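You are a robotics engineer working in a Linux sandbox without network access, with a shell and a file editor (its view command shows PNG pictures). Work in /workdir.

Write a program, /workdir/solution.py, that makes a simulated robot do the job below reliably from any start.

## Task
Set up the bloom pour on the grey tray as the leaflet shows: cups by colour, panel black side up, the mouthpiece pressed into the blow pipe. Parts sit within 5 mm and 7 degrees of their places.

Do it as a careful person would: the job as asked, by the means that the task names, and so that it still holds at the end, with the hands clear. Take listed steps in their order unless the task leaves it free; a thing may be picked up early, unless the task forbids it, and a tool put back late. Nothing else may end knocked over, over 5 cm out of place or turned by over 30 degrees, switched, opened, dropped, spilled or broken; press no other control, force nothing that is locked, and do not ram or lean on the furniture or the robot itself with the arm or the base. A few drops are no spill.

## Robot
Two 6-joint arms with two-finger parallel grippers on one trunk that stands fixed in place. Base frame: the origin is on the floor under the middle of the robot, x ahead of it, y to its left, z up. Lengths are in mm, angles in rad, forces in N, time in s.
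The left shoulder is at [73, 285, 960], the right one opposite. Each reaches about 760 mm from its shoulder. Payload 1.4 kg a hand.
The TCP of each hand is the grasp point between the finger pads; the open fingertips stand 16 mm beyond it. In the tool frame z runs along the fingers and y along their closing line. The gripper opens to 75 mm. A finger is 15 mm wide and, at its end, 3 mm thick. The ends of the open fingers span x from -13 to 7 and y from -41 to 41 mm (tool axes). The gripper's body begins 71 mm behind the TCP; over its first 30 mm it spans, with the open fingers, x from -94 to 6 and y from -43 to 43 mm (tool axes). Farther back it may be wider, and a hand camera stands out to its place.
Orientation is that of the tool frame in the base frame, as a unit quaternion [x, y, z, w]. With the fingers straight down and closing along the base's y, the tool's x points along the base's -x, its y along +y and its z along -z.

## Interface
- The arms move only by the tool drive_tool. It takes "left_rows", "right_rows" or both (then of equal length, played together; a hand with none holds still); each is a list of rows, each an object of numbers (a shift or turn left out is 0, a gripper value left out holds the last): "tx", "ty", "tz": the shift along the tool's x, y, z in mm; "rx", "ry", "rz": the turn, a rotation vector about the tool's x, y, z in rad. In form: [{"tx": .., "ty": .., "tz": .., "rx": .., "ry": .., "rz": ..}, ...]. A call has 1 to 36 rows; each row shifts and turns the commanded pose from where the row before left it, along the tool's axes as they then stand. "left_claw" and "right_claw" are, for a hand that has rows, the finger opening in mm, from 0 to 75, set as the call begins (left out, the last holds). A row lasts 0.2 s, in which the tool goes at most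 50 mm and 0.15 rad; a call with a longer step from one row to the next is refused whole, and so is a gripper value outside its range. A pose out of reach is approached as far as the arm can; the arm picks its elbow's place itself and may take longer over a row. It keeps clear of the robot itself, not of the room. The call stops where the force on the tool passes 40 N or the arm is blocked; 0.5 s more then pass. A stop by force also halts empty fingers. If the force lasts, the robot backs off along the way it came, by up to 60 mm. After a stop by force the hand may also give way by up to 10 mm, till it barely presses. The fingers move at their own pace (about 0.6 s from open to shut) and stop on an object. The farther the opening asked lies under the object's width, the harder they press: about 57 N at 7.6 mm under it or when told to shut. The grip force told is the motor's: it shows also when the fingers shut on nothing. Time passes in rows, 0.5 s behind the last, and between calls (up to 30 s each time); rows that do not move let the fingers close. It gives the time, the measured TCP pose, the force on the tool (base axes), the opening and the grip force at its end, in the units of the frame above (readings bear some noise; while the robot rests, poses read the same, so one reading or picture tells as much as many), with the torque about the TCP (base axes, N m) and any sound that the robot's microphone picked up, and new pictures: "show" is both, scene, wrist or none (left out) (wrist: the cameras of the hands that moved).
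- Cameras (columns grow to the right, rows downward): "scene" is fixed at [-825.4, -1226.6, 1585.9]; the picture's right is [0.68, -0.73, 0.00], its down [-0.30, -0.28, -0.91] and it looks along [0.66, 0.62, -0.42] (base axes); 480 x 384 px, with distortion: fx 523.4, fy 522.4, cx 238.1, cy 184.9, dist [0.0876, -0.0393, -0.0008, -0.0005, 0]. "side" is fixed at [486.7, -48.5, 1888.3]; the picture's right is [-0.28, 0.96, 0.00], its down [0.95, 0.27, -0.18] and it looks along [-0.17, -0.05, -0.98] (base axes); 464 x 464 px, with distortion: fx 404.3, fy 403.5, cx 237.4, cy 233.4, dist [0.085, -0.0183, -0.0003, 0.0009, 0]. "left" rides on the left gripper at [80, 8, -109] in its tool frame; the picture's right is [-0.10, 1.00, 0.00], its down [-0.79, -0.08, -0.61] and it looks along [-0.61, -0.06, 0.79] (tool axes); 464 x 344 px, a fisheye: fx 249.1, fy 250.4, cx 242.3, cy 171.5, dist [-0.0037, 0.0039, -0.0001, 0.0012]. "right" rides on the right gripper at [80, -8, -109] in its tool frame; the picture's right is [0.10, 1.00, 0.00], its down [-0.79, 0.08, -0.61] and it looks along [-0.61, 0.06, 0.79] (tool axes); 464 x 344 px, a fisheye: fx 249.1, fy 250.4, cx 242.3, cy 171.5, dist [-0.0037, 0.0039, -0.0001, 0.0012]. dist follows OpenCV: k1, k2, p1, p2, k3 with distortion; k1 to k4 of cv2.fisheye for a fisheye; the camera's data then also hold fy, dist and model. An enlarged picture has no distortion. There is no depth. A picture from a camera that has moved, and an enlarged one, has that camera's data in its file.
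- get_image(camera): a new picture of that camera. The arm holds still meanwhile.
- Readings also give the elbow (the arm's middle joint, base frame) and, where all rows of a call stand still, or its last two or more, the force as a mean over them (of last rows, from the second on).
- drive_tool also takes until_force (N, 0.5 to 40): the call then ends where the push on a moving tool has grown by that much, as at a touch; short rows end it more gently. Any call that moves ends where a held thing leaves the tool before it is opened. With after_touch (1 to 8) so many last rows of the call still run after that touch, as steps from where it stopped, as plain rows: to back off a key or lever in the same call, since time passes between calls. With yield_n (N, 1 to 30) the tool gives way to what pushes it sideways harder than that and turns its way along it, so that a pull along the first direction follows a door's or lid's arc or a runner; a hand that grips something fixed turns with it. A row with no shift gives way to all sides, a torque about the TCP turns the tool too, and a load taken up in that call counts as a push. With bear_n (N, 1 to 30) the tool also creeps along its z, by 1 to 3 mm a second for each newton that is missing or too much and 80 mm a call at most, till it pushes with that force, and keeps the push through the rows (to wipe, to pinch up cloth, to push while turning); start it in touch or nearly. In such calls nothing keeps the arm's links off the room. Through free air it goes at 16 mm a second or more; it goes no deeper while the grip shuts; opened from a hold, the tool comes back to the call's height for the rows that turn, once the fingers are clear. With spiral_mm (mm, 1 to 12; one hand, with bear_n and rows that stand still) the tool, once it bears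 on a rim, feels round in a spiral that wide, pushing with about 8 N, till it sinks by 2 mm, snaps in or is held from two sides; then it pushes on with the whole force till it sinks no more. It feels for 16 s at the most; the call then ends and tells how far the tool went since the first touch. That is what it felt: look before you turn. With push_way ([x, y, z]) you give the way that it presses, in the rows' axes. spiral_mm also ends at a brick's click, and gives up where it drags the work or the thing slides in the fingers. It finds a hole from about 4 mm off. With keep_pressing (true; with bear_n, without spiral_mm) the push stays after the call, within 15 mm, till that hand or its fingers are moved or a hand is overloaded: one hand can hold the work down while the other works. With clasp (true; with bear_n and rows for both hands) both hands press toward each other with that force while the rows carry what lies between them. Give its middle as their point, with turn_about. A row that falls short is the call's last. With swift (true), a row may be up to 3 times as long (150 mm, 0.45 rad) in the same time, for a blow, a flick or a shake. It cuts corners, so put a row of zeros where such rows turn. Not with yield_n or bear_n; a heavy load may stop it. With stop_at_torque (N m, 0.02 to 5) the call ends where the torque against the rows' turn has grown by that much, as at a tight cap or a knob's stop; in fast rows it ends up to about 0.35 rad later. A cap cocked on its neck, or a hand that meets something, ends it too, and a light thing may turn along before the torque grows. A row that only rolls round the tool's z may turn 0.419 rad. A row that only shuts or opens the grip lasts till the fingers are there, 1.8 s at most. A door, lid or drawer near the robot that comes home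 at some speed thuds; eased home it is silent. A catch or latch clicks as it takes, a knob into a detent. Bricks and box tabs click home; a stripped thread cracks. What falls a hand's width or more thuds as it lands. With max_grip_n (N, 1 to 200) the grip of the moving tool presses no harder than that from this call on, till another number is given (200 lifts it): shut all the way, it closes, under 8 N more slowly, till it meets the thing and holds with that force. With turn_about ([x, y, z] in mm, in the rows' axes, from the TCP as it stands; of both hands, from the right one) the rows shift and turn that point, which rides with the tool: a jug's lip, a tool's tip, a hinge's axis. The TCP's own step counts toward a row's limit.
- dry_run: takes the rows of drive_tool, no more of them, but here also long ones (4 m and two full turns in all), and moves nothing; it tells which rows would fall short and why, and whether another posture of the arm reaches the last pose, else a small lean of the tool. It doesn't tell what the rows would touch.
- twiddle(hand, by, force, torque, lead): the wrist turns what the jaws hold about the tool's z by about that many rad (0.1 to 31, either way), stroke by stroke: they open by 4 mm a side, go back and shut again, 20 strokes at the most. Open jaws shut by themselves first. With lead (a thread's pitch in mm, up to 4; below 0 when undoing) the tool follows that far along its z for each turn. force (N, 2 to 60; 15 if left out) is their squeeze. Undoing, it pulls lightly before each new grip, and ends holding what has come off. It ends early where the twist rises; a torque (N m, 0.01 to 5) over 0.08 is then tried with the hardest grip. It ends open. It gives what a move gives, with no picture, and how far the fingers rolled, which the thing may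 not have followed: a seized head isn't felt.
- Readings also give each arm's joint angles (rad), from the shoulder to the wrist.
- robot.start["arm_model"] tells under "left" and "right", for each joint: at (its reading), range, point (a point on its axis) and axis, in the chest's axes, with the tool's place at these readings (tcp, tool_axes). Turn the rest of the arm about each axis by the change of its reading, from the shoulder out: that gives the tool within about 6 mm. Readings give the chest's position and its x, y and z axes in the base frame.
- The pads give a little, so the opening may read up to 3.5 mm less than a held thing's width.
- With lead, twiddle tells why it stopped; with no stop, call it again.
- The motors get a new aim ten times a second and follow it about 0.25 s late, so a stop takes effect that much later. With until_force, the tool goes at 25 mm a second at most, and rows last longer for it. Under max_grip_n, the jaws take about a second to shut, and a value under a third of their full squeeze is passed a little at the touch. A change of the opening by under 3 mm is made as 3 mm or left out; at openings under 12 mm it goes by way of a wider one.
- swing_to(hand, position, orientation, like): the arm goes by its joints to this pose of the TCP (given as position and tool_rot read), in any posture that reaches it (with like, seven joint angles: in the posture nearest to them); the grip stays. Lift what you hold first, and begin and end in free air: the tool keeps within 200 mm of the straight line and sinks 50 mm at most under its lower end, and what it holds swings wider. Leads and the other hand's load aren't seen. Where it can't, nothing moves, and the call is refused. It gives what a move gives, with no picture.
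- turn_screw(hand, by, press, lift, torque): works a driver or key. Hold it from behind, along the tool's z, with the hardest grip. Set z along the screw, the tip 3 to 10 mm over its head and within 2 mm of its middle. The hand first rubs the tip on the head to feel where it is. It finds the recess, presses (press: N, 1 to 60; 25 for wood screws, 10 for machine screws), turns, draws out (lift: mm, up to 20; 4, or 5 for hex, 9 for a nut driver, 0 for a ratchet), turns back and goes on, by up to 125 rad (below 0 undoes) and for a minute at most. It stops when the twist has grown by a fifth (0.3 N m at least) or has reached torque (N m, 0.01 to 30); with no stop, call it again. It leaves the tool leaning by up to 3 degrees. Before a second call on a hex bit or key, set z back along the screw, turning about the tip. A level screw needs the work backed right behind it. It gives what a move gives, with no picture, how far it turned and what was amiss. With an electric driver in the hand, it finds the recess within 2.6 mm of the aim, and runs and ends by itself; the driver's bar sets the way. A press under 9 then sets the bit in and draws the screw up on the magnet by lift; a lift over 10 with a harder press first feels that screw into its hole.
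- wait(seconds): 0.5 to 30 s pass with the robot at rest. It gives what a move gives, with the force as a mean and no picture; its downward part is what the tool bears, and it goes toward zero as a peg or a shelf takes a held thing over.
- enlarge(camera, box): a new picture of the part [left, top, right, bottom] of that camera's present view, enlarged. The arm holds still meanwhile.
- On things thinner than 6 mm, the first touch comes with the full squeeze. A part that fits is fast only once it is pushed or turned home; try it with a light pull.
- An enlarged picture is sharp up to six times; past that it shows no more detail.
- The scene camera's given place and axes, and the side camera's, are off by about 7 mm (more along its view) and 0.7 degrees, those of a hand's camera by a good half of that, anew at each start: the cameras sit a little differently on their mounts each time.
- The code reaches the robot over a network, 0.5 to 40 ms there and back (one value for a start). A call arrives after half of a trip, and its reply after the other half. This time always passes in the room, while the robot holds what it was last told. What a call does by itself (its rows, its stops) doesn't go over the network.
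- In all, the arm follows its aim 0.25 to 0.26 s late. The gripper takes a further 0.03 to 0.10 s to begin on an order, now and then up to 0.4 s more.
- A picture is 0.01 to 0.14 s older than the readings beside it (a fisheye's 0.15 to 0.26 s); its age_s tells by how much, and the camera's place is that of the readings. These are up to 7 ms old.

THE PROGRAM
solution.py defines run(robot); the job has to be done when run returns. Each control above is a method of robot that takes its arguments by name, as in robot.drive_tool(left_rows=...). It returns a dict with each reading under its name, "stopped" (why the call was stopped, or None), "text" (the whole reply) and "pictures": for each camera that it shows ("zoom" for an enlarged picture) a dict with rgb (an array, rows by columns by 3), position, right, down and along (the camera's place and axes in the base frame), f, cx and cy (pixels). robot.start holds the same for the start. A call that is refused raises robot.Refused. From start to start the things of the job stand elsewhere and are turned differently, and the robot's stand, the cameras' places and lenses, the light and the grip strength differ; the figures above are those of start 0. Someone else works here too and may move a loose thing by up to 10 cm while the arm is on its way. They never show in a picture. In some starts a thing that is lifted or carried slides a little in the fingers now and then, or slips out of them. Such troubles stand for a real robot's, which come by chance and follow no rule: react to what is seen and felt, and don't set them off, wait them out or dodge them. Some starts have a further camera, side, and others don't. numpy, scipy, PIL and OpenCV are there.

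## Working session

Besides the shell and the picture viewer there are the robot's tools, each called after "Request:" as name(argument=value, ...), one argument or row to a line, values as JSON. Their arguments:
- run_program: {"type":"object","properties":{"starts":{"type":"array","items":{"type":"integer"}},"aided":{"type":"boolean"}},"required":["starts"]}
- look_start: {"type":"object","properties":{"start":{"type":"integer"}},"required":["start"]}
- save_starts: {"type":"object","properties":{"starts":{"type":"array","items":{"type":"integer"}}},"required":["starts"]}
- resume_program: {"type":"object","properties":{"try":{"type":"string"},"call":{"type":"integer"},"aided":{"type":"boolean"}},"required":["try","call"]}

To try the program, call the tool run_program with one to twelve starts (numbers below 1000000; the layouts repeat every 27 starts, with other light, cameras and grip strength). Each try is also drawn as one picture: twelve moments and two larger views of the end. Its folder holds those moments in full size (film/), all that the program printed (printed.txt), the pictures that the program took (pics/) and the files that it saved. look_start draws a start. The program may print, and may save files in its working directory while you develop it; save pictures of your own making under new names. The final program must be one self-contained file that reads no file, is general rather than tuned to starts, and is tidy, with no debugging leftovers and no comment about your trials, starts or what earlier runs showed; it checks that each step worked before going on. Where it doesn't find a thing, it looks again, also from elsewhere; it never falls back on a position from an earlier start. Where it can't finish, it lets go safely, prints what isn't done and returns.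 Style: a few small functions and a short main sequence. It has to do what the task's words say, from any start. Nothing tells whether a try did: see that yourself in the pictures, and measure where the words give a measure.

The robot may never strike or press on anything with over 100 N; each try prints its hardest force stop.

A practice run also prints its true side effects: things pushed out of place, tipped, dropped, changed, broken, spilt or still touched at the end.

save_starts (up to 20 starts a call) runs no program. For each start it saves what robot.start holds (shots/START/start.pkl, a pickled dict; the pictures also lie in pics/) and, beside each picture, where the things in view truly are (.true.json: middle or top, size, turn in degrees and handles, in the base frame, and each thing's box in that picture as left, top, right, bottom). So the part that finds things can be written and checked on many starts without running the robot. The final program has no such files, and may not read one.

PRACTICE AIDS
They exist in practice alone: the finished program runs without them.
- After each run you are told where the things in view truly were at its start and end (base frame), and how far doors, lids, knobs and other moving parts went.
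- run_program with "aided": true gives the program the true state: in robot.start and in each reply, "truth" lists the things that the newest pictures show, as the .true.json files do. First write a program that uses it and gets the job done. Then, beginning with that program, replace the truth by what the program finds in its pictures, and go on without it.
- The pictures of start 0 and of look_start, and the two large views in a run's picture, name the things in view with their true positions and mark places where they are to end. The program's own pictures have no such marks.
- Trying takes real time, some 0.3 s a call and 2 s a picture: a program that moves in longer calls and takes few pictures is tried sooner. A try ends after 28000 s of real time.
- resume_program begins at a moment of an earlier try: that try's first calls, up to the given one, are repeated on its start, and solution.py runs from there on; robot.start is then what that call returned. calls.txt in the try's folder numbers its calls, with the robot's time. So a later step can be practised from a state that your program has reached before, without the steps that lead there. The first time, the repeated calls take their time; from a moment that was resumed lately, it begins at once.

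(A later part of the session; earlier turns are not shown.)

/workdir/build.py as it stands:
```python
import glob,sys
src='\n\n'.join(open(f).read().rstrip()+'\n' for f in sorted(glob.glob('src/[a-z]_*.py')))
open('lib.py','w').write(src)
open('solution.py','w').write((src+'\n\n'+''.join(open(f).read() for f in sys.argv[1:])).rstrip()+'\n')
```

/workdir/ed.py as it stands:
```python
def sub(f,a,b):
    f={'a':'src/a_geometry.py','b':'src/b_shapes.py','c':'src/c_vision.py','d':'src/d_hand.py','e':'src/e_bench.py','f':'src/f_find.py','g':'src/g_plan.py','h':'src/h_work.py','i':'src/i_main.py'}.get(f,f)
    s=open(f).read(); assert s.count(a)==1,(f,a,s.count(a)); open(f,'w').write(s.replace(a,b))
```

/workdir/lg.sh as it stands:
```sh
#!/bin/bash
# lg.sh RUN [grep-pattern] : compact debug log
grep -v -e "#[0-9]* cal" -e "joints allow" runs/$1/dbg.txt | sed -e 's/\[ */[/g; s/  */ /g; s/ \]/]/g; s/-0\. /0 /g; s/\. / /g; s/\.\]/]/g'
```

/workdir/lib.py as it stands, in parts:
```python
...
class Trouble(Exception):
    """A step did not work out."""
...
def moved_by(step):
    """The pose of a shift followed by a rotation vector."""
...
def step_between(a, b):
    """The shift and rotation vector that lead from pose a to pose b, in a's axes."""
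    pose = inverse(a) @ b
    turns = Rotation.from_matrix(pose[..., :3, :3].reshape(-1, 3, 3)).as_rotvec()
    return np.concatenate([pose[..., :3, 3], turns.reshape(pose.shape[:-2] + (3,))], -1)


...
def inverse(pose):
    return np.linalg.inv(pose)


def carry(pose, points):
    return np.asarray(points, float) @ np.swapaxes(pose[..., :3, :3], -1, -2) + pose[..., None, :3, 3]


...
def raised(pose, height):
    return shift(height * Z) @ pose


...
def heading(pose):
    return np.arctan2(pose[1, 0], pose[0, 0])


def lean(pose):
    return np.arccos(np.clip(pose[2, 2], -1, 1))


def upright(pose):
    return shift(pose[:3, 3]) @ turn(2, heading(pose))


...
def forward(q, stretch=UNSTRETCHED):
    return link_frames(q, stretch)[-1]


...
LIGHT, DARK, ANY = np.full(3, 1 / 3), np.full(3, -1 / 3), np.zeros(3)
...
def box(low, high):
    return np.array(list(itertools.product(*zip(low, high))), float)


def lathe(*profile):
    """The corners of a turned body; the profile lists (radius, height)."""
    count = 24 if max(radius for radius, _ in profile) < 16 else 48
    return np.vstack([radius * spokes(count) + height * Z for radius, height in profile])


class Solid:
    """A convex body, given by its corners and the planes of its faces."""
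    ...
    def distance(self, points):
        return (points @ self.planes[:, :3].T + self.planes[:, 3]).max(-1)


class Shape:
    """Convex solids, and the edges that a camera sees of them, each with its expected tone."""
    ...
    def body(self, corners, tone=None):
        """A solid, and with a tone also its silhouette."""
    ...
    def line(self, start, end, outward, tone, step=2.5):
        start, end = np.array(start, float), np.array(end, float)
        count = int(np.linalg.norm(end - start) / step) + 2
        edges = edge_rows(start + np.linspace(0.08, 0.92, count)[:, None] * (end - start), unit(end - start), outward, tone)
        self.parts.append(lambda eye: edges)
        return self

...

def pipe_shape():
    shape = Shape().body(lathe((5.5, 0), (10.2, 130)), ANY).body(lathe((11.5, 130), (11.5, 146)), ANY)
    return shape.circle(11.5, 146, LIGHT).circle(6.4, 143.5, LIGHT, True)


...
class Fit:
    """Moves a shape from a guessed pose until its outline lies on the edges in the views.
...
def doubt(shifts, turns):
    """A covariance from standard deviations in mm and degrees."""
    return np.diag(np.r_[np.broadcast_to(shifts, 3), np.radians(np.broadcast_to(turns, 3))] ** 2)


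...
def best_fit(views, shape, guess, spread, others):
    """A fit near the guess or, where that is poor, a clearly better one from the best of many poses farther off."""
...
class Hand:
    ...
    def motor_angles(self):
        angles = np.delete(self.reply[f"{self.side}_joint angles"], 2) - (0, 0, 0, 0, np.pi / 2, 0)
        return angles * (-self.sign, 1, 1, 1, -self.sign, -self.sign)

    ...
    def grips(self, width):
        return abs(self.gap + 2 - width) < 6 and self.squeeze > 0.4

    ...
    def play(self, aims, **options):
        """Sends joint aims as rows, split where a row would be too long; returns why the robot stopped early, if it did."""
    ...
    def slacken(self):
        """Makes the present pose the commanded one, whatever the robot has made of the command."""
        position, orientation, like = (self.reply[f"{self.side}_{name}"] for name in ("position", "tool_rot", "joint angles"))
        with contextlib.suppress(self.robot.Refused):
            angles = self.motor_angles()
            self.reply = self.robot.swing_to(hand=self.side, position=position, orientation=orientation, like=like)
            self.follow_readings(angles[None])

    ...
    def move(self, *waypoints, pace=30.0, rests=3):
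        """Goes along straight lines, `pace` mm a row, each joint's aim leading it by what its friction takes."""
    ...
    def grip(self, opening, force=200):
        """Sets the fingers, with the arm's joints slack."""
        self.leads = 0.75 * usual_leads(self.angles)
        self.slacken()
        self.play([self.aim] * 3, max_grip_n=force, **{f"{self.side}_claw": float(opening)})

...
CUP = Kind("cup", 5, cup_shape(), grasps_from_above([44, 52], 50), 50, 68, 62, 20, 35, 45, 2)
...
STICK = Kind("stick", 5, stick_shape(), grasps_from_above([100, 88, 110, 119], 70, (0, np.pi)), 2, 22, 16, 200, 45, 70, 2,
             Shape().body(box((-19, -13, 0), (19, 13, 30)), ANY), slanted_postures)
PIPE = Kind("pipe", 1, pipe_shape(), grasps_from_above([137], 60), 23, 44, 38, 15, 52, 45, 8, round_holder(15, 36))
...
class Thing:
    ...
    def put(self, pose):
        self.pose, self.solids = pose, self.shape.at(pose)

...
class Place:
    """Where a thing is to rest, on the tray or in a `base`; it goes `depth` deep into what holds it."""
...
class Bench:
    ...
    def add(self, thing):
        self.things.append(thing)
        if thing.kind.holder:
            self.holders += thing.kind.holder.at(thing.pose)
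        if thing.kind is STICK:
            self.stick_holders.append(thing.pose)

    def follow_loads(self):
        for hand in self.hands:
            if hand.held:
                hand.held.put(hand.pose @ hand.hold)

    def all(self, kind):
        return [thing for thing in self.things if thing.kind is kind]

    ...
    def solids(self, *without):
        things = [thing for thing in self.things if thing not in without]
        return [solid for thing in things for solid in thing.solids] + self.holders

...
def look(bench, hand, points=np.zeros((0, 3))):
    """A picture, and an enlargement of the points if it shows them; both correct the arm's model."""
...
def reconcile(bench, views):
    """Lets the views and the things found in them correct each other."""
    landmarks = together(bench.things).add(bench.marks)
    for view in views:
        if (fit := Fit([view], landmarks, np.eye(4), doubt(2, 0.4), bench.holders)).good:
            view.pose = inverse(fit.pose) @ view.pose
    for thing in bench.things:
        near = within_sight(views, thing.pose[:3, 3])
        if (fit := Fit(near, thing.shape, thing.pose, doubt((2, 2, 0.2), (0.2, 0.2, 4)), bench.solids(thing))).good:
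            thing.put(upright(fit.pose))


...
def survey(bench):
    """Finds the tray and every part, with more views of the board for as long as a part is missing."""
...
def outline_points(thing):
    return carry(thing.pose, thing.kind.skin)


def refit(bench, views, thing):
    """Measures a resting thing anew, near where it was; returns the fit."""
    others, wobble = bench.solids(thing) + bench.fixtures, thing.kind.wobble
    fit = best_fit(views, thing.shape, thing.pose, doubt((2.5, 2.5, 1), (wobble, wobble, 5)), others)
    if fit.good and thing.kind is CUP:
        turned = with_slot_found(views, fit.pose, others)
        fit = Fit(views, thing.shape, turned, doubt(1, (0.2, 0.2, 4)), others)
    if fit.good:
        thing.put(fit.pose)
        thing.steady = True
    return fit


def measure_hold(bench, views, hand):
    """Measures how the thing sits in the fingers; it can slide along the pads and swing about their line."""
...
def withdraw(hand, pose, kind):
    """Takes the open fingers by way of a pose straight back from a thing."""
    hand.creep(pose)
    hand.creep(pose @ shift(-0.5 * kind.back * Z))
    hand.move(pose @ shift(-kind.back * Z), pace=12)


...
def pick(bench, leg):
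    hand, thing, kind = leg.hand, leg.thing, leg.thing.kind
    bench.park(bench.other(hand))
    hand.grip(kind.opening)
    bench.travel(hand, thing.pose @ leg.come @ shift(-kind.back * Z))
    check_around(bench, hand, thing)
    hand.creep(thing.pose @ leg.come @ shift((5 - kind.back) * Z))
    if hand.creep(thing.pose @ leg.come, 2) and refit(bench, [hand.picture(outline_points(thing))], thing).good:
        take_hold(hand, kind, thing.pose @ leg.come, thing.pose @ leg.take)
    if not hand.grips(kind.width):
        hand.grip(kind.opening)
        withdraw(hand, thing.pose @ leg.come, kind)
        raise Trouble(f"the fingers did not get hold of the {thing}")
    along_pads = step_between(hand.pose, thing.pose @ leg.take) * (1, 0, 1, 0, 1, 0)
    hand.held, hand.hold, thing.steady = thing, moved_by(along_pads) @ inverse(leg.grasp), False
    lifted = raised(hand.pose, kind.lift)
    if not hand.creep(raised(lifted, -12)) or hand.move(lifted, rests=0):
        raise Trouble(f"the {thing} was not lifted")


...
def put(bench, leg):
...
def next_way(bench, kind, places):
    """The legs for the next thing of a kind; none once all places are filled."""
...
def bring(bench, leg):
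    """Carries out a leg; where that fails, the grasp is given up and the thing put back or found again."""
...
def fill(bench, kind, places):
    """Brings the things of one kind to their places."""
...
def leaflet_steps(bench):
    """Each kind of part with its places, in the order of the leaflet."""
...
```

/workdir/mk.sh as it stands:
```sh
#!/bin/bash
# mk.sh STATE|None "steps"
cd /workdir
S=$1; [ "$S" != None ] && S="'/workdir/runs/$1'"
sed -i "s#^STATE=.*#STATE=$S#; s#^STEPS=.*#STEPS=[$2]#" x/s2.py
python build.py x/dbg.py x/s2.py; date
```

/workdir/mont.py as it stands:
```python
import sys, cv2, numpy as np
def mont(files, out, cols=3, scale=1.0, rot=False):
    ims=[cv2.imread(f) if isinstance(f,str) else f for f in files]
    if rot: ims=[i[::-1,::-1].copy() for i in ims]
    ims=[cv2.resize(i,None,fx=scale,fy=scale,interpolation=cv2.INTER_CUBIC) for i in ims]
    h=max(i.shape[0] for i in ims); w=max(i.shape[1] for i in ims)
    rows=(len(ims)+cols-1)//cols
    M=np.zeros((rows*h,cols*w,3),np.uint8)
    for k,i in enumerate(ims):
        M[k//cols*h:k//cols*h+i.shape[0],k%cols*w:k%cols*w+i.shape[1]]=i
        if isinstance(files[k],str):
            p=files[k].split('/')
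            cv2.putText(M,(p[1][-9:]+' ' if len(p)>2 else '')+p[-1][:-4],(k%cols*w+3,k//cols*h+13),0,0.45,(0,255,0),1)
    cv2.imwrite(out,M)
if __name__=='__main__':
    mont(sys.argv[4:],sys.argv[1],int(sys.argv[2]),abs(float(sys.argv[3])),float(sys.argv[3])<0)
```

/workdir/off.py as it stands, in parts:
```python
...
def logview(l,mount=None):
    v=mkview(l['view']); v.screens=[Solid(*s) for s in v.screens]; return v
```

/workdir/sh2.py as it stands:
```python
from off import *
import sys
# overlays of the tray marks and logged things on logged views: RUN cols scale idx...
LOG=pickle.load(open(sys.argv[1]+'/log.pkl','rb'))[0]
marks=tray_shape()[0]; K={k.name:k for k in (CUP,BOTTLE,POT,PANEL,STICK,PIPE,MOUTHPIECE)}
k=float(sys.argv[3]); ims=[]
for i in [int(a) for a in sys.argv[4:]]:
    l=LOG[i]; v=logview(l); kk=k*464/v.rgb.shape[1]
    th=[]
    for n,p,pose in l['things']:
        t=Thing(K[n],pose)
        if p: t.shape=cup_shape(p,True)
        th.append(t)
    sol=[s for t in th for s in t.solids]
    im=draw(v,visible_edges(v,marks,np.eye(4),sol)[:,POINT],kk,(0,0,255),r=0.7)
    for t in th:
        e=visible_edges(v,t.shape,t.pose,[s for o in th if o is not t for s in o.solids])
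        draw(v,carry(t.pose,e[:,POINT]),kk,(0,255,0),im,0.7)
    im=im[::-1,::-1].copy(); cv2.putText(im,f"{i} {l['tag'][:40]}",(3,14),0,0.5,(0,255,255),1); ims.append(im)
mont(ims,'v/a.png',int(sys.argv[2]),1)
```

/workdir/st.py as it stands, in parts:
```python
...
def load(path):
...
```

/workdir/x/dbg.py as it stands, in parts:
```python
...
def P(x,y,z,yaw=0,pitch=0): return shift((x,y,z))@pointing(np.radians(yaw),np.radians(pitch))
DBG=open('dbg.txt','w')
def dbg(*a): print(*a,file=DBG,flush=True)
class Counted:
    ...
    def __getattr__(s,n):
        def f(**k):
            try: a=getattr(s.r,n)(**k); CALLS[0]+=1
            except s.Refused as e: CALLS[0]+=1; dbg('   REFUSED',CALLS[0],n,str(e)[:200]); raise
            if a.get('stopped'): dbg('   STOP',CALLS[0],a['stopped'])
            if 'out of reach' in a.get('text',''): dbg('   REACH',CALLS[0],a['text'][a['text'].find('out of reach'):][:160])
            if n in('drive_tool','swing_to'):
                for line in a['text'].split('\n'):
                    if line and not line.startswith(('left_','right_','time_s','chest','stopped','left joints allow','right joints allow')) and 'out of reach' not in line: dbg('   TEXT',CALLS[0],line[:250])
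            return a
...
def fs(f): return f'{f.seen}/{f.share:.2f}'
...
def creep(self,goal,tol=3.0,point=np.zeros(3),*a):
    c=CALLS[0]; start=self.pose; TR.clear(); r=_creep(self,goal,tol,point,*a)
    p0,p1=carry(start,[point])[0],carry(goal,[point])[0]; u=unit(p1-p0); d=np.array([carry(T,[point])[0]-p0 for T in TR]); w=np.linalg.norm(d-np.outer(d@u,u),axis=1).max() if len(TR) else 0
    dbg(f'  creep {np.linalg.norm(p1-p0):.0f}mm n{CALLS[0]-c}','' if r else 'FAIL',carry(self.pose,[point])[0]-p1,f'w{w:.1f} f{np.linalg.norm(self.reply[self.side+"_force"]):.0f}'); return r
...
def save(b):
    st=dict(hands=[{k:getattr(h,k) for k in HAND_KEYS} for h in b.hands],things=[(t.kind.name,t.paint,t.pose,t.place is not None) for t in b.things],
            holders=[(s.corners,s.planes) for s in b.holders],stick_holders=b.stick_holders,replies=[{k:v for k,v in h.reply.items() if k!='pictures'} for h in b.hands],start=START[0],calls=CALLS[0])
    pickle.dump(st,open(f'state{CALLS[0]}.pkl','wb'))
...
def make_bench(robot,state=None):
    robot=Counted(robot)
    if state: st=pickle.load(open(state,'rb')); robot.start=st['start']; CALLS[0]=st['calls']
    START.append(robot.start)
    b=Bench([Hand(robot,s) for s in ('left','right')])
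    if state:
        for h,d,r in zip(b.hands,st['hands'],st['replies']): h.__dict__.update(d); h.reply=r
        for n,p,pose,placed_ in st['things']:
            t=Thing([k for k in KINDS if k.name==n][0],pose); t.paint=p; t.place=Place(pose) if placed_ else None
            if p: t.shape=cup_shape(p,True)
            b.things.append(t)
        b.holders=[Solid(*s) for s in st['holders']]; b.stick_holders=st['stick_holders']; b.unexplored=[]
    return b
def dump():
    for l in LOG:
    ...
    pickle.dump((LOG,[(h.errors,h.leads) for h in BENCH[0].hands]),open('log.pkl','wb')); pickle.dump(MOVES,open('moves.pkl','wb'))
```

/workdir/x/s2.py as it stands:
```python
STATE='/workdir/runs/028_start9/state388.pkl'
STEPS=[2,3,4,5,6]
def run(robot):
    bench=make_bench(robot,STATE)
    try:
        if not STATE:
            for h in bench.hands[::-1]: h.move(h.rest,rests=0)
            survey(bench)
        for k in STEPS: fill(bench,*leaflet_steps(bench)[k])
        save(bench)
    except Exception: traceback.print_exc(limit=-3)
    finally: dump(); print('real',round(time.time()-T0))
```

```bash
cd /workdir && python sh2.py runs/040_start9 3 1 81 82 83 48 49 51 && cat off.py
```

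```text
import pickle,time,glob
from lib import *
from mont import mont
np.set_printoptions(precision=1,suppress=True,linewidth=200)
def mkview(d):
    v=View.__new__(View); v.screens=(); v.__dict__.update(d); v.images={}; return v
def draw(v,pts=None,k=1,col=(0,0,255),im=None,r=1):
    if im is None: im=cv2.resize(v.rgb[...,::-1].copy(),None,fx=k,fy=k,interpolation=cv2.INTER_CUBIC)
    if pts is not None and len(pts):
        for q in (v.pixels(np.asarray(pts))+.5)*k-.5:
            if abs(q).max()<1e4: cv2.circle(im,(int(q[0]*8),int(q[1]*8)),int(8*r),col,-1,cv2.LINE_AA,3)
    return im
class FakeRobot:
    def __init__(s,n): s.start=pickle.load(open(f'shots/{n}/start.pkl','rb'))
DEG=np.array([1,1,1,57.3,57.3,57.3])

def logview(l,mount=None):
    v=mkview(l['view']); v.screens=[Solid(*s) for s in v.screens]; return v
```

View /workdir/v/a.png

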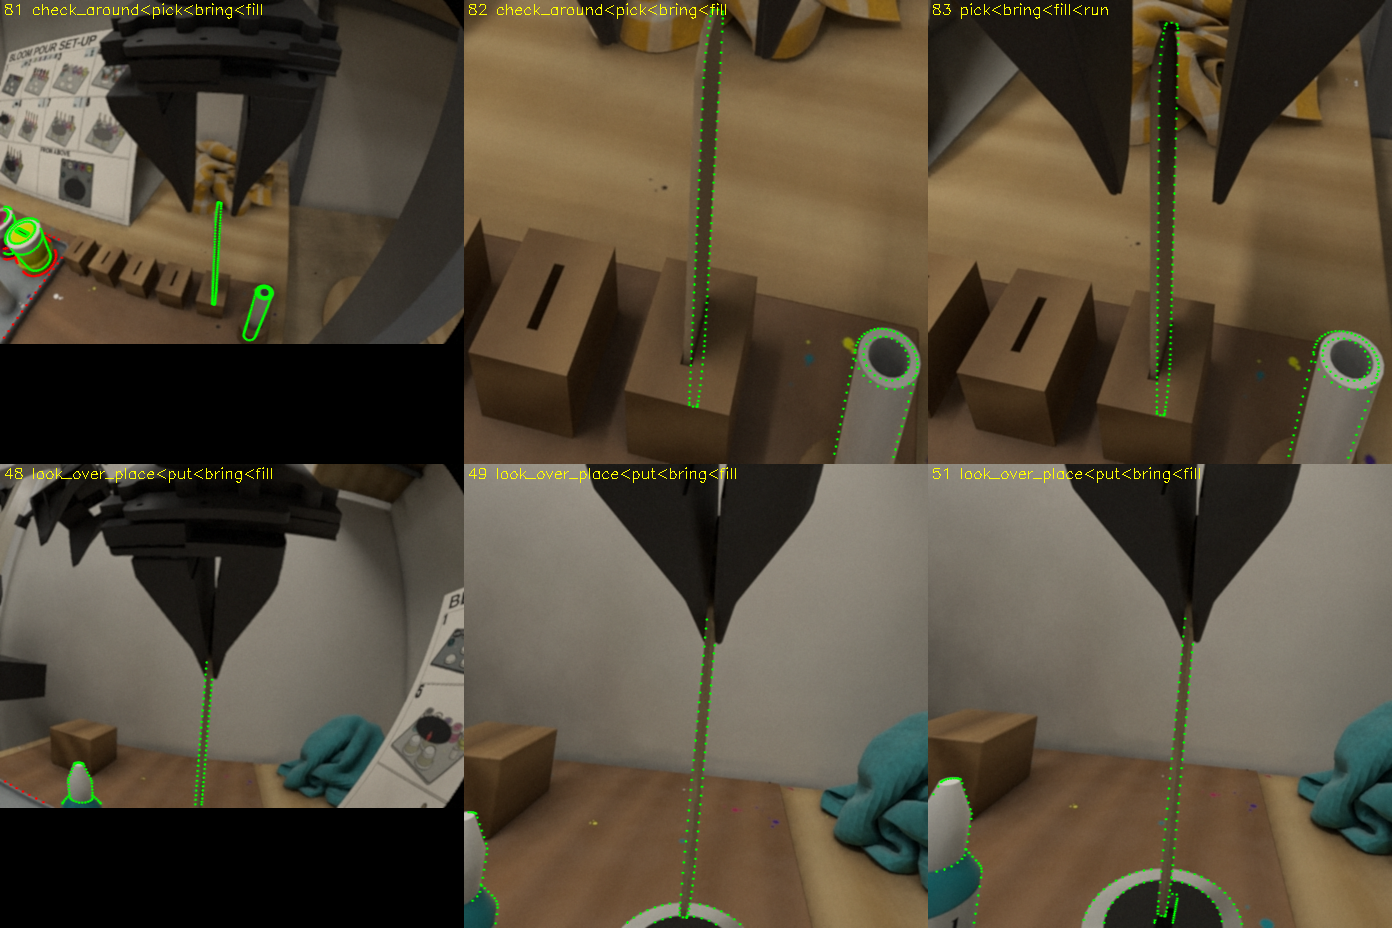

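```bash
cd /workdir && python - <<'E'
from ed import sub
sub('b','''def pipe_shape():''','''def stick_holder_shape():
    shape = Shape().body(box((-19, -13, 0), (19, 13, 30)), ANY)
    for out in (1, -1):
        x, y = 19 * out, 13 * out
        shape.line((x, -y, 30), (x, y, 30), out * X, ANY).line((-x, y, 30), (x, y, 30), out * Y, ANY)
    return shape


def pipe_shape():''')
sub('e','''             Shape().body(box((-19, -13, 0), (19, 13, 30)), ANY), slanted_postures)''','''             stick_holder_shape(), slanted_postures)''')
sub('f','''def refit(bench, views, thing):
    """Measures a resting thing anew, near where it was; returns the fit."""
    others, wobble = bench.solids(thing) + bench.fixtures, thing.kind.wobble
    fit = best_fit(views, thing.shape, thing.pose, doubt((2.5, 2.5, 1), (wobble, wobble, 5)), others)
''','''def follow_holder(bench, views, stick):
    """A stick's own outline tells little of its turn, but the holder that it stands in does."""
    foot = carry(stick.pose, [15 * Z])
    others = [solid for solid in bench.solids() if solid.distance(foot)[0] > 0 or solid in stick.solids]
    fit = best_fit(views, STICK.holder, upright(stick.pose), doubt((2.5, 2.5, 1), (0.3, 0.3, 6)), others)
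    if fit.good:
        stick.put(upright(fit.pose))


def refit(bench, views, thing):
    """Measures a resting thing anew, near where it was; returns the fit."""
    others, wobble = bench.solids(thing) + bench.fixtures, thing.kind.wobble
    if thing.kind is STICK and not (thing.place and thing.place.base):
        follow_holder(bench, views, thing)
    spread = doubt((2.5, 2.5, 1), (wobble, wobble, 0.7 if thing.kind is STICK else 5))
    fit = best_fit(views, thing.shape, thing.pose, spread, others)
''')
sub('h','''    if not hand.grips(kind.width):
        hand.grip(kind.opening)
        withdraw(hand, thing.pose @ leg.come, kind)
        raise Trouble(f"the fingers did not get hold of the {thing}")
    along_pads = step_between(hand.pose, thing.pose @ leg.take) * (1, 0, 1, 0, 1, 0)
    hand.held, hand.hold, thing.steady = thing, moved_by(along_pads) @ inverse(leg.grasp), False
    lifted = raised(hand.pose, kind.lift)
    if not hand.creep(raised(lifted, -12)) or hand.move(lifted, rests=0):
        raise Trouble(f"the {thing} was not lifted")
''','''    taken = hand.pose
    if not (hand.grips(kind.width) and hand.creep(raised(taken, kind.lift - 12))):
        hand.creep(taken)
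        hand.grip(kind.opening)
        withdraw(hand, thing.pose @ leg.come, kind)
        raise Trouble(f"the {thing} was not lifted")
    along_pads = step_between(taken, thing.pose @ leg.take) * (1, 0, 1, 0, 1, 0)
    hand.held, hand.hold, thing.steady = thing, moved_by(along_pads) @ inverse(leg.grasp), False
    hand.move(raised(taken, kind.lift), rests=0)
''')
sub('x/dbg.py','''            try: a=getattr(s.r,n)(**k); CALLS[0]+=1''','''            t=time.time()
            try: a=getattr(s.r,n)(**k); CALLS[0]+=1; TIMES[n]=TIMES.get(n,0)+np.array([1,time.time()-t])''')
sub('x/dbg.py','''DBG=open''','''TIMES={}; DBG=open''')
sub('x/s2.py',"print('real',round(time.time()-T0))","print('real',round(time.time()-T0),'cpu',round(time.process_time()),{k:v.round().astype(int).tolist() for k,v in TIMES.items()})")
sub('x/dbg.py','''t.place is not None) for t in b.things]''','''t.place and (b.things.index(t.place.base) if t.place.base else -1)) for t in b.things]''')
sub('x/dbg.py','''t.place=Place(pose) if placed_ else None''','''t.place=None if placed_ is None or placed_ is False else Place(pose)''')
sub('x/dbg.py','''        b.holders=[Solid(*s)''','''        for t in b.all(STICK):
            for c in b.all(CUP):
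                if t.place and np.linalg.norm((t.pose-c.pose)[:2,3])<15: t.place.base=c; t.place.offset=inverse(c.pose)@t.pose
        b.holders=[Solid(*s)''')
E
cat > t2.py <<'E'
from off import *
from st import load
b=load('runs/040_start9/state1052.pkl')
LOG=pickle.load(open('runs/040_start9/log.pkl','rb'))[0]
for idx in ((45,46),(47,),(54,55),(56,),(63,64),(65,),(72,73),(74,),(81,82),(83,)):
    l=LOG[idx[0]-1]
    for t,(n,p,pose) in zip(b.things,l['things']): t.put(pose); t.place=None
    vs=[logview(LOG[i]) for i in idx]
    t=min(b.all(STICK),key=lambda t:np.linalg.norm(t.pose[:2,3]-LOG[idx[-1]]['tool'][:2,3])+0)
    t=min(b.all(STICK),key=lambda t:abs(t.pose[1,3]-LOG[idx[-1]]['tool'][1,3]))
    y0=np.degrees(heading(t.pose)); follow_holder(b,vs,t); p=t.pose.copy(); f=refit(b,vs,t)
    print(idx,round(y0,1),p[:3,3],round(np.degrees(heading(p)),1),'->',t.pose[:3,3],round(np.degrees(heading(t.pose)),1),round(np.degrees(lean(t.pose)),1),f.seen,round(f.share,2))
E
python build.py >/dev/null; cat st.py; python t2.py
```

```text
from off import *
def load(path):
    st=pickle.load(open(path,'rb')); r=FakeRobot(0); r.start=st['start']; b=Bench([Hand(r,s) for s in ('left','right')])
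    for h,d,rp in zip(b.hands,st['hands'],st['replies']): h.__dict__.update(d); h.reply=rp
    for n,p,pose,pl in st['things']:
        t=Thing([k for k in KINDS if k.name==n][0],pose); t.paint=p; t.place=Place(pose) if pl else None
        if p: t.shape=cup_shape(p,True)
        b.things.append(t)
    b.holders=[Solid(*s) for s in st['holders']]; b.stick_holders=st['stick_holders']; b.unexplored=[]
    return b
(45, 46) 1.5 [ 139.5 -274.3   -0.3] -0.1 -> [ 139.5 -274.2   -0.4] 0.1 0.5 101 0.64
(47,) -1.5 [ 139.9 -274.8   -0.2] -0.0 -> [ 140.5 -274.8   -0.4] 0.3 1.7 76 0.96
(54, 55) 1.4 [ 140.3 -315.3    0.3] 0.1 -> [ 140.5 -315.2    0.7] 0.3 0.7 109 0.69
(56,) 0.5 [ 139.6 -315.8   -0. ] 0.0 -> [ 139.9 -315.7   -0. ] 0.3 0.7 77 0.97
(63, 64) 0.7 [ 139.9 -233.3    0.3] -0.1 -> [ 139.8 -233.3    0.9] 0.2 0.7 100 0.63
(65,) 4.9 [ 141.2 -233.1    0.7] -0.0 -> [ 141.4 -232.9    0.3] 0.4 1.4 67 0.85
(72, 73) 8.6 [ 140.1 -191.9    0. ] 0.1 -> [ 140.4 -191.6    0.3] 0.5 1.3 123 0.78
(74,) 6.9 [ 140.  -191.2   -0.3] 0.0 -> [ 140.6 -190.7   -0.4] 0.5 1.6 77 0.97
(81, 82) 6.9 [ 139.8 -356.1    0.1] -0.1 -> [ 140.5 -355.8    0.3] 0.2 1.8 121 0.77
(83,) 6.4 [ 140.  -356.9   -0.4] 0.0 -> [ 140.7 -356.6   -0.7] 0.5 1.6 75 0.96
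```

```bash
cd /workdir && python - <<'E'
from ed import sub
sub('f','''        if (fit := Fit(near, thing.shape, thing.pose, doubt((2, 2, 0.2), (0.2, 0.2, 4)), bench.solids(thing))).good:
''','''        if thing.kind is STICK:
            follow_holder(bench, near, thing)
        elif (fit := Fit(near, thing.shape, thing.pose, doubt((2, 2, 0.2), (0.2, 0.2, 4)), bench.solids(thing))).good:
''')
E
sed -i 's/if pl else None/if pl not in (None,False) or pl is 0 else None/; s/pl is 0/type(pl) is int/' st.py; ./mk.sh 040_start9/state1052.pkl 4,5,6
```

```text
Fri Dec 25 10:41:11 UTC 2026
```

Request:
resume_program(
  try="040_start9",
  call=1052,
)

```text
start 9: the program ran to its end; ended at 1405 s after 208 calls; force stops 0; side effects: none; picture: runs/041_start9/film.png
truly, at the start (base frame, mm): stand pot middle [541.0, 294.0, 759.0], turned -89.0 degrees; stand pot middle [492.0, 412.0, 759.0], turned 180.0 degrees; primed oval panel middle [317.0, 352.0, 787.0], turned -90.0 degrees; mixing stick middle [533.0, -145.0, 794.0], turned 0.0 degrees; lidded black paint cup middle [342.0, -258.0, 754.0], turned -90.0 degrees; lidded white paint cup middle [267.0, -338.0, 754.0], turned -90.0 degrees; stand pot middle [437.0, -250.0, 759.0], turned -80.0 degrees; lidded pink paint cup middle [267.0, -258.0, 754.0], turned -90.0 degrees; mixing stick middle [533.0, -268.0, 794.0], turned 0.0 degrees; mixing stick middle [533.0, -186.0, 794.0], turned 0.0 degrees; lidded yellow paint cup middle [267.0, -178.0, 754.0], turned -90.0 degrees; mixing stick middle [533.0, -309.0, 794.0], turned 0.0 degrees; lidded purple paint cup middle [342.0, -178.0, 754.0], turned -90.0 degrees; activator bottle middle [334.0, -327.0, 771.0], turned -96.0 degrees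; short blow pipe middle [427.0, -345.0, 802.0], turned 180.0 degrees; mixing stick middle [533.0, -227.0, 794.0], turned 0.0 degrees
truly, at the end (base frame, mm): stand pot middle [310.0, -7.0, 764.0], turned -135.0 degrees; stand pot middle [400.0, 46.0, 764.0], turned 180.0 degrees; primed oval panel middle [341.0, 47.0, 797.0], turned -90.0 degrees; mixing stick middle [504.0, -14.0, 803.0], turned 91.0 degrees; lidded black paint cup middle [505.0, 172.0, 759.0], turned -91.0 degrees; lidded white paint cup middle [505.0, 111.0, 759.0], turned 91.0 degrees; stand pot middle [311.0, 102.0, 764.0], turned -34.0 degrees; lidded pink paint cup middle [503.0, -16.0, 759.0], turned 90.0 degrees; mixing stick middle [505.0, 49.0, 803.0], turned 90.0 degrees; mixing stick middle [506.0, 113.0, 803.0], turned 91.0 degrees; lidded yellow paint cup middle [504.0, -80.0, 759.0], turned -90.0 degrees; mixing stick middle [504.0, -78.0, 803.0], turned 90.0 degrees; lidded purple paint cup middle [505.0, 46.0, 759.0], turned -89.0 degrees; activator bottle middle [427.0, 174.0, 776.0], turned 1.0 degrees; short blow pipe middle [427.0, -85.0, 807.0], turned 92.0 degrees; mixing stick middle [506.0, 175.0, 803.0], turned 89.0 degrees
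real 1674 cpu 10 {'swing_to': [10, 16], 'drive_tool': [171, 415], 'get_image': [12, 14], 'enlarge': [15, 16]}
```

```bash
cd /workdir; cat > lc.sh <<'E'
#!/bin/bash
./lg.sh $1 | cut -c1-${2:-260} | awk '/creep/{printf "%s;", $0; next} {print}' | sed 's/ creep /c/g' | cut -c1-900
E
chmod +x lc.sh; ./lc.sh 041_start9 900 | sed -n '/pipe/,$p'
```

```text
== call 1139 t1369 right pipe [34.3 -391.5] -> [35 -132 5] cost 8 yaw 41 pitch 0 h 137
 grip 44 -> 44.2 0.0N z 289.9
 #10 refit pipe 204/0.72 [1.1 0.4 0.4 0 0 -0] -> [35.4 -391.1 -0.2] yaw -4 lean 0.1
c5mm n2 [-0.3 0.3 0.2] w0.8 f2;c40mm n7 [0.8 0 -0.4] w1.6 f3; #11 refit pipe 130/0.91 [1.1 0 0 0.2 -0.1 0] -> [36.6 -391.2 -0.3] yaw -4 lean 0.3
c1mm n2 [-0.1 1 -1] w4.2 f2; grip 0 -> 22.4 11.8N z 135.7
 took 22.4 11.8N z 136
c40mm n7 [-0.1 0 -0.3] w0.8 f4; #13 hold 177/0.60 [0.1 0.1 -0.3 0.3 0.5 -0]
c14mm n6 [0.9 0 0.5] w2.5 f3; #15 hold 175/0.59 [0.2 0 -0.2 0 0.1 -0.1]
c3mm n1 [-0.3 -0.7 1] w0.6 f10;c9mm n10 [0.9 0.5 0.2] w2.0 f3;c35mm n6 [1.1 0.4 1.1] w1.4 f7; grip 38 -> 38.3 0.0N z 140.1
c1mm n1 [-0.5 -0.3 -0.5] w0.0 f4;c23mm n5 [0.8 0.3 0.5] w0.8 f6; #17 refit pipe 192/0.70 [0 0.9 0.1 -0.1 0.1 0.6] -> [35.9 -132 5.1] yaw -89 lean 0.1
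 PUT pipe misfit [1.1 0.1]
== call 1206 t1501 right mouthpiece [109 -399.5] -> [36.2 -132.2 133.1] cost 13 yaw -87 pitch 40 h 62
 grip 32 -> 32.3 0.0N z 292.3
 #19 refit mouthpiece 124/0.65 [0.3 -0.2 -0.4 -0.1 0.2 -0.8] -> [109.4 -399.6 -0.7] yaw 3 lean 0.2
c6mm n2 [0.5 1.2 0.8] w1.4 f7;c51mm n12 [1.2 -0.8 2.2] w5.4 f4; #20 refit mouthpiece 72/0.74 [0.4 -0.1 -0.6 0.6 0 0.2] -> [109.8 -399.7 -1.2] yaw 3 lean 0.6
c3mm n1 [-0.4 -0.3 0.1] w0.5 f6; grip 0 -> 10.2 50.6N z 60.9
 took 10.2 50.6N z 61
c35mm n6 [-1.1 0 -0.3] w1.1 f4; #22 refit pipe 125/0.67 [1.8 0.8 -0.4 0.6 -0.5 0.6] -> [36.8 -133.8 4.7] yaw -89 lean 0.6
 #22 hold 83/0.58 [-1.1 0 -0.6 0.1 -0.6 -0.1]
c12mm n3 [-0.5 -0.7 -0.8] w0.8 f3; #24 refit pipe 95/0.57 [0.1 0.8 0 0.3 0 0.5] -> [37.6 -133.8 4.7] yaw -88 lean 0.9
 #24 hold 93/0.65 [-0.8 0.1 0.7 -0.2 -1.3 0.2]
c1mm n2 [-0.3 0 0.3] w1.0 f6; TEXT 1247 the right tool went since the first touch: [-0.8, 1.6, -0.9]
 PRESS time_s: 1392.0
left_position: [264.4, 304.3, 1028.9]
left_tool_rot: [0.019, 0.978, 0.021, 0.206]
left_force: [0.6, 0.3, 0.3]
left_mean force: [-0.01, 0.0, -0.02]
left_wrist_torque: [-0.02, -0.01, 0.02 35.2, 302.1, 1198.0]
right_position: [433.6, -78.7, 925.8]
right_tool_rot: [-0.397, 0.832, 0.14, 0.361]
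right_force: [-0.9, -2.1, 10.1]
right_mean force: [-1.64, -0.84, 9.08]
right_wrist_torque: [-0.17, 0.41, 0.04]
right_finger_gap: 10.2
right_grasp_force: 50.3
right_joint angles: [0.475, 0.166, 0.0, 2.025, 0.185, 1.332, -0.318]
right_elbow: [116.8, -270.9, 1220.0]
the right tool went since the first touch: [-0.8, 1.6, -0.9]
chest position: [-0.3, -0.0, 959.8]
chest axes: [[1.0, 0.0, 0.0002], [0.0, 1.0, 0.0], [-0.0002, 0.0, 1.0]] [-8.6 11.9 0.2]
 grip 26 -> 26.1 0.0N z 193.8
c0mm n1 [-0.1 0.1 -0] w0.0 f1;c27mm n5 [0.3 0.1 0.7] w2.6 f6; #26 refit mouthpiece 146/0.69 [1.9 -1.9 1.3 1.2 -0.9 -0.3] -> [35.7 -130.4 134] yaw 136 lean 0.9
 PUT mouthpiece misfit [3.3 1.5]
```

View /workdir/runs/041_start9/film.png

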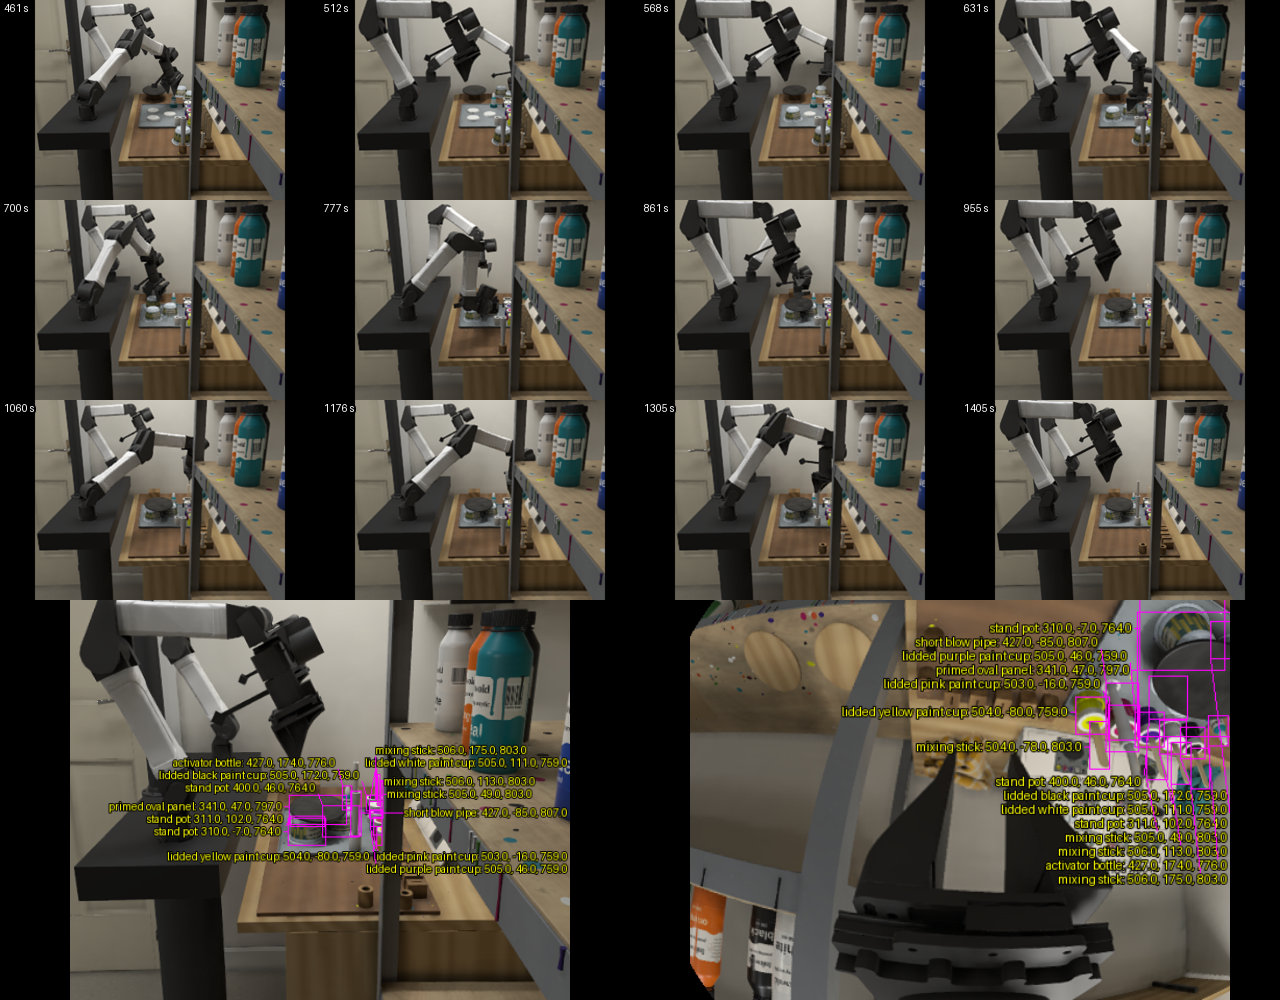

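```bash
cd /workdir && python sh2.py runs/041_start9 3 1 19 20 22 24 25 26; grep -n "^124[4-9]" runs/041_start9/calls.txt; ls runs/041_start9/state*
```

```text
1244:1244 1369.6 s enlarge
1245:1245 1371.5 s drive_tool
1246:1246 1372.4 s drive_tool
1247:1247 1392.0 s drive_tool
1248:1248 1392.7 s swing_to
1249:1249 1393.4 s swing_to
runs/041_start9/state1052.pkl
runs/041_start9/state1139.pkl
runs/041_start9/state1206.pkl
runs/041_start9/state1260.pkl
```

View /workdir/v/a.png

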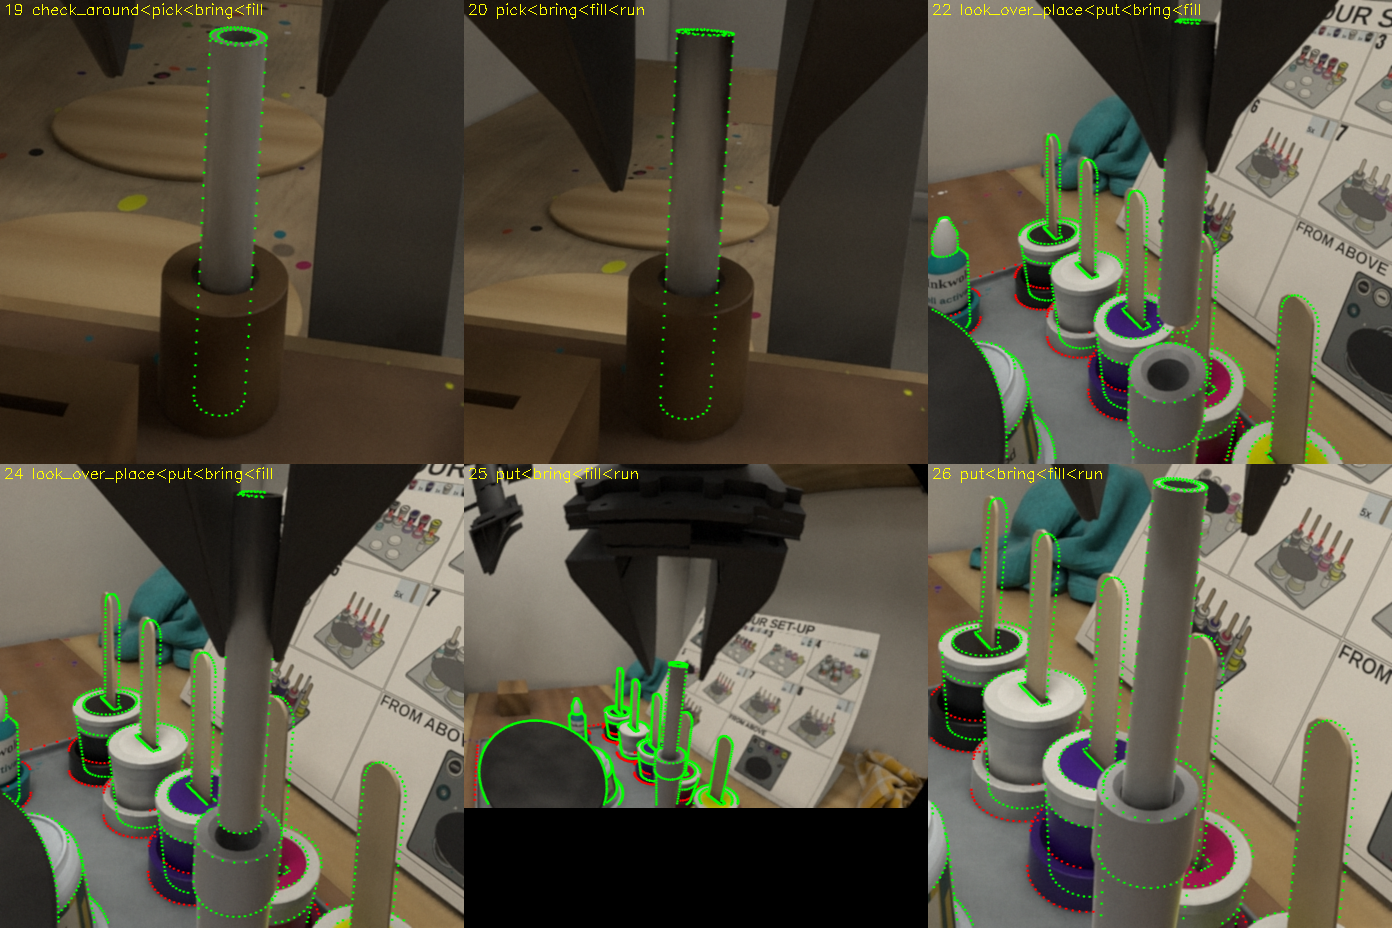

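```bash
cd /workdir && python - <<'E'
import pickle,numpy as np
from lib import *
np.set_printoptions(precision=1,suppress=True,linewidth=200)
M=pickle.load(open('runs/041_start9/moves.pkl','rb'))
T0=None
for m in M:
    if 1245<m['call']<1252:
        T=forward(m['motors']); T0=T if T0 is None else T0
        print(m['call'],round(m['t'],1),T[:3,3],np.degrees(m['motors']),step_between(T0,T)*[1,1,1,57.3,57.3,57.3],m['force'],m['gap'])
E
cat > x/s4.py <<'E'
def truth(h):
    r=h.robot.get_image(camera=h.side); return [np.round(o['centre'],1) for o in r['truth'] if 'pipe' in o['name'] or 'mouth' in o['name']]
def state(h,place,tag):
    b=BENCH[0]; b.follow_loads(); r=h.reply; txt=[l for l in r['text'].split('\n') if 'heard' in l or 'went' in l or 'stopped' in l]
    rel=(inverse(place.pose)@h.pose@h.hold); f=r.get(h.side+'_mean force',r[h.side+'_force'])
    print(tag,'t',r['time_s'],'read',rel[:3,3],round(np.degrees(lean(rel)),1),'F',f,txt,end=' ')
    v=look(b,h,np.vstack([outline_points(h.held),carry(place.base.pose,lathe((12,125),(12,146)))]))
    f=best_fit(v,place.base.shape,place.base.pose,doubt((1,1,3),(2.5,2.5,1)),b.solids(place.base)+b.fixtures); g=measure_hold(b,v,h)
    print('| pipe',fs(f),f.pose[:3,3],round(np.degrees(lean(f.pose)),1),'mp',fs(g),g.step*DEG,'rel',(inverse(f.pose)@h.held.pose)[:3,3],truth(h))
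def press_home(h,place):
    up=lambda d: h.creep(raised(place.pose@inverse(h.hold)@np.eye(4),d) if 0 else raised(h.pose,d),1.5,h.hold[:3,3])
    state(h,place,'before'); print(up(-12)); state(h,place,'in'); print(up(-12)); state(h,place,'in2')
    for n in (6,12,20,30):
        way=-(inverse(h.pose)@place.pose)[:3,2]
        h.slacken(); h.play([h.aim]*18,bear_n=n,push_way=way.tolist()); state(h,place,f'bear{n}')
        h.aim=h.motor_angles(); h.slacken(); state(h,place,'slack')
    print(up(8)); state(h,place,'pull'); print(up(-8)); state(h,place,'back')
    return True
def run(robot):
    bench=make_bench(robot)
    try:
        for h in bench.hands[::-1]: h.move(h.rest,rests=0)
        survey(bench); fill(bench,*leaflet_steps(bench)[5]); bring(bench,next_way(bench,*leaflet_steps(bench)[6])[0])
    except Exception: traceback.print_exc(limit=-3)
    finally: dump(); print('real',round(time.time()-T0))
E
python build.py x/dbg.py x/s4.py
```

```text
1246 1372.4 [366.1 216.1 -13.3] [ 27.4   9.4 108.3  23.7 -12.8 -18.2] [ 0.  0.  0.  0. -0. -0.] [-4.7, -3.8, -2.3] 10.2
1247 1392.0 [373.4 221.2 -34.4] [ 27.2   9.5 116.   10.6 -13.7 -18.2] [ 7.1 -1.6 21.7  0.9 -5.1 -1.1] [-0.9, -2.1, 10.1] 10.2
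1248 1392.7 [374.2 221.8 -32.5] [ 27.2   9.4 115.9  10.5 -13.6 -17.8] [ 5.2 -1.9 20.9  1.  -5.4 -0.8] [-0.6, -0.6, 3.0] 10.2
1249 1393.4 [374.1 221.8 -32.6] [ 27.2   9.4 115.9  10.5 -13.6 -17.7] [ 5.2 -1.8 20.9  1.  -5.4 -0.6] [-0.9, -0.3, 2.8] 10.2
1250 1394.7 [374.1 221.8 -32.6] [ 27.2   9.4 115.9  10.5 -13.6 -17.7] [ 5.2 -1.8 20.9  1.  -5.4 -0.6] [0.1, 0.5, -0.1] 26.1
1251 1395.6 [374.3 221.7 -32.5] [ 27.2   9.4 115.9  10.5 -13.6 -18. ] [ 5.2 -2.  20.9  1.1 -5.4 -0.9] [0.9, 0.8, -0.7] 26.1
```

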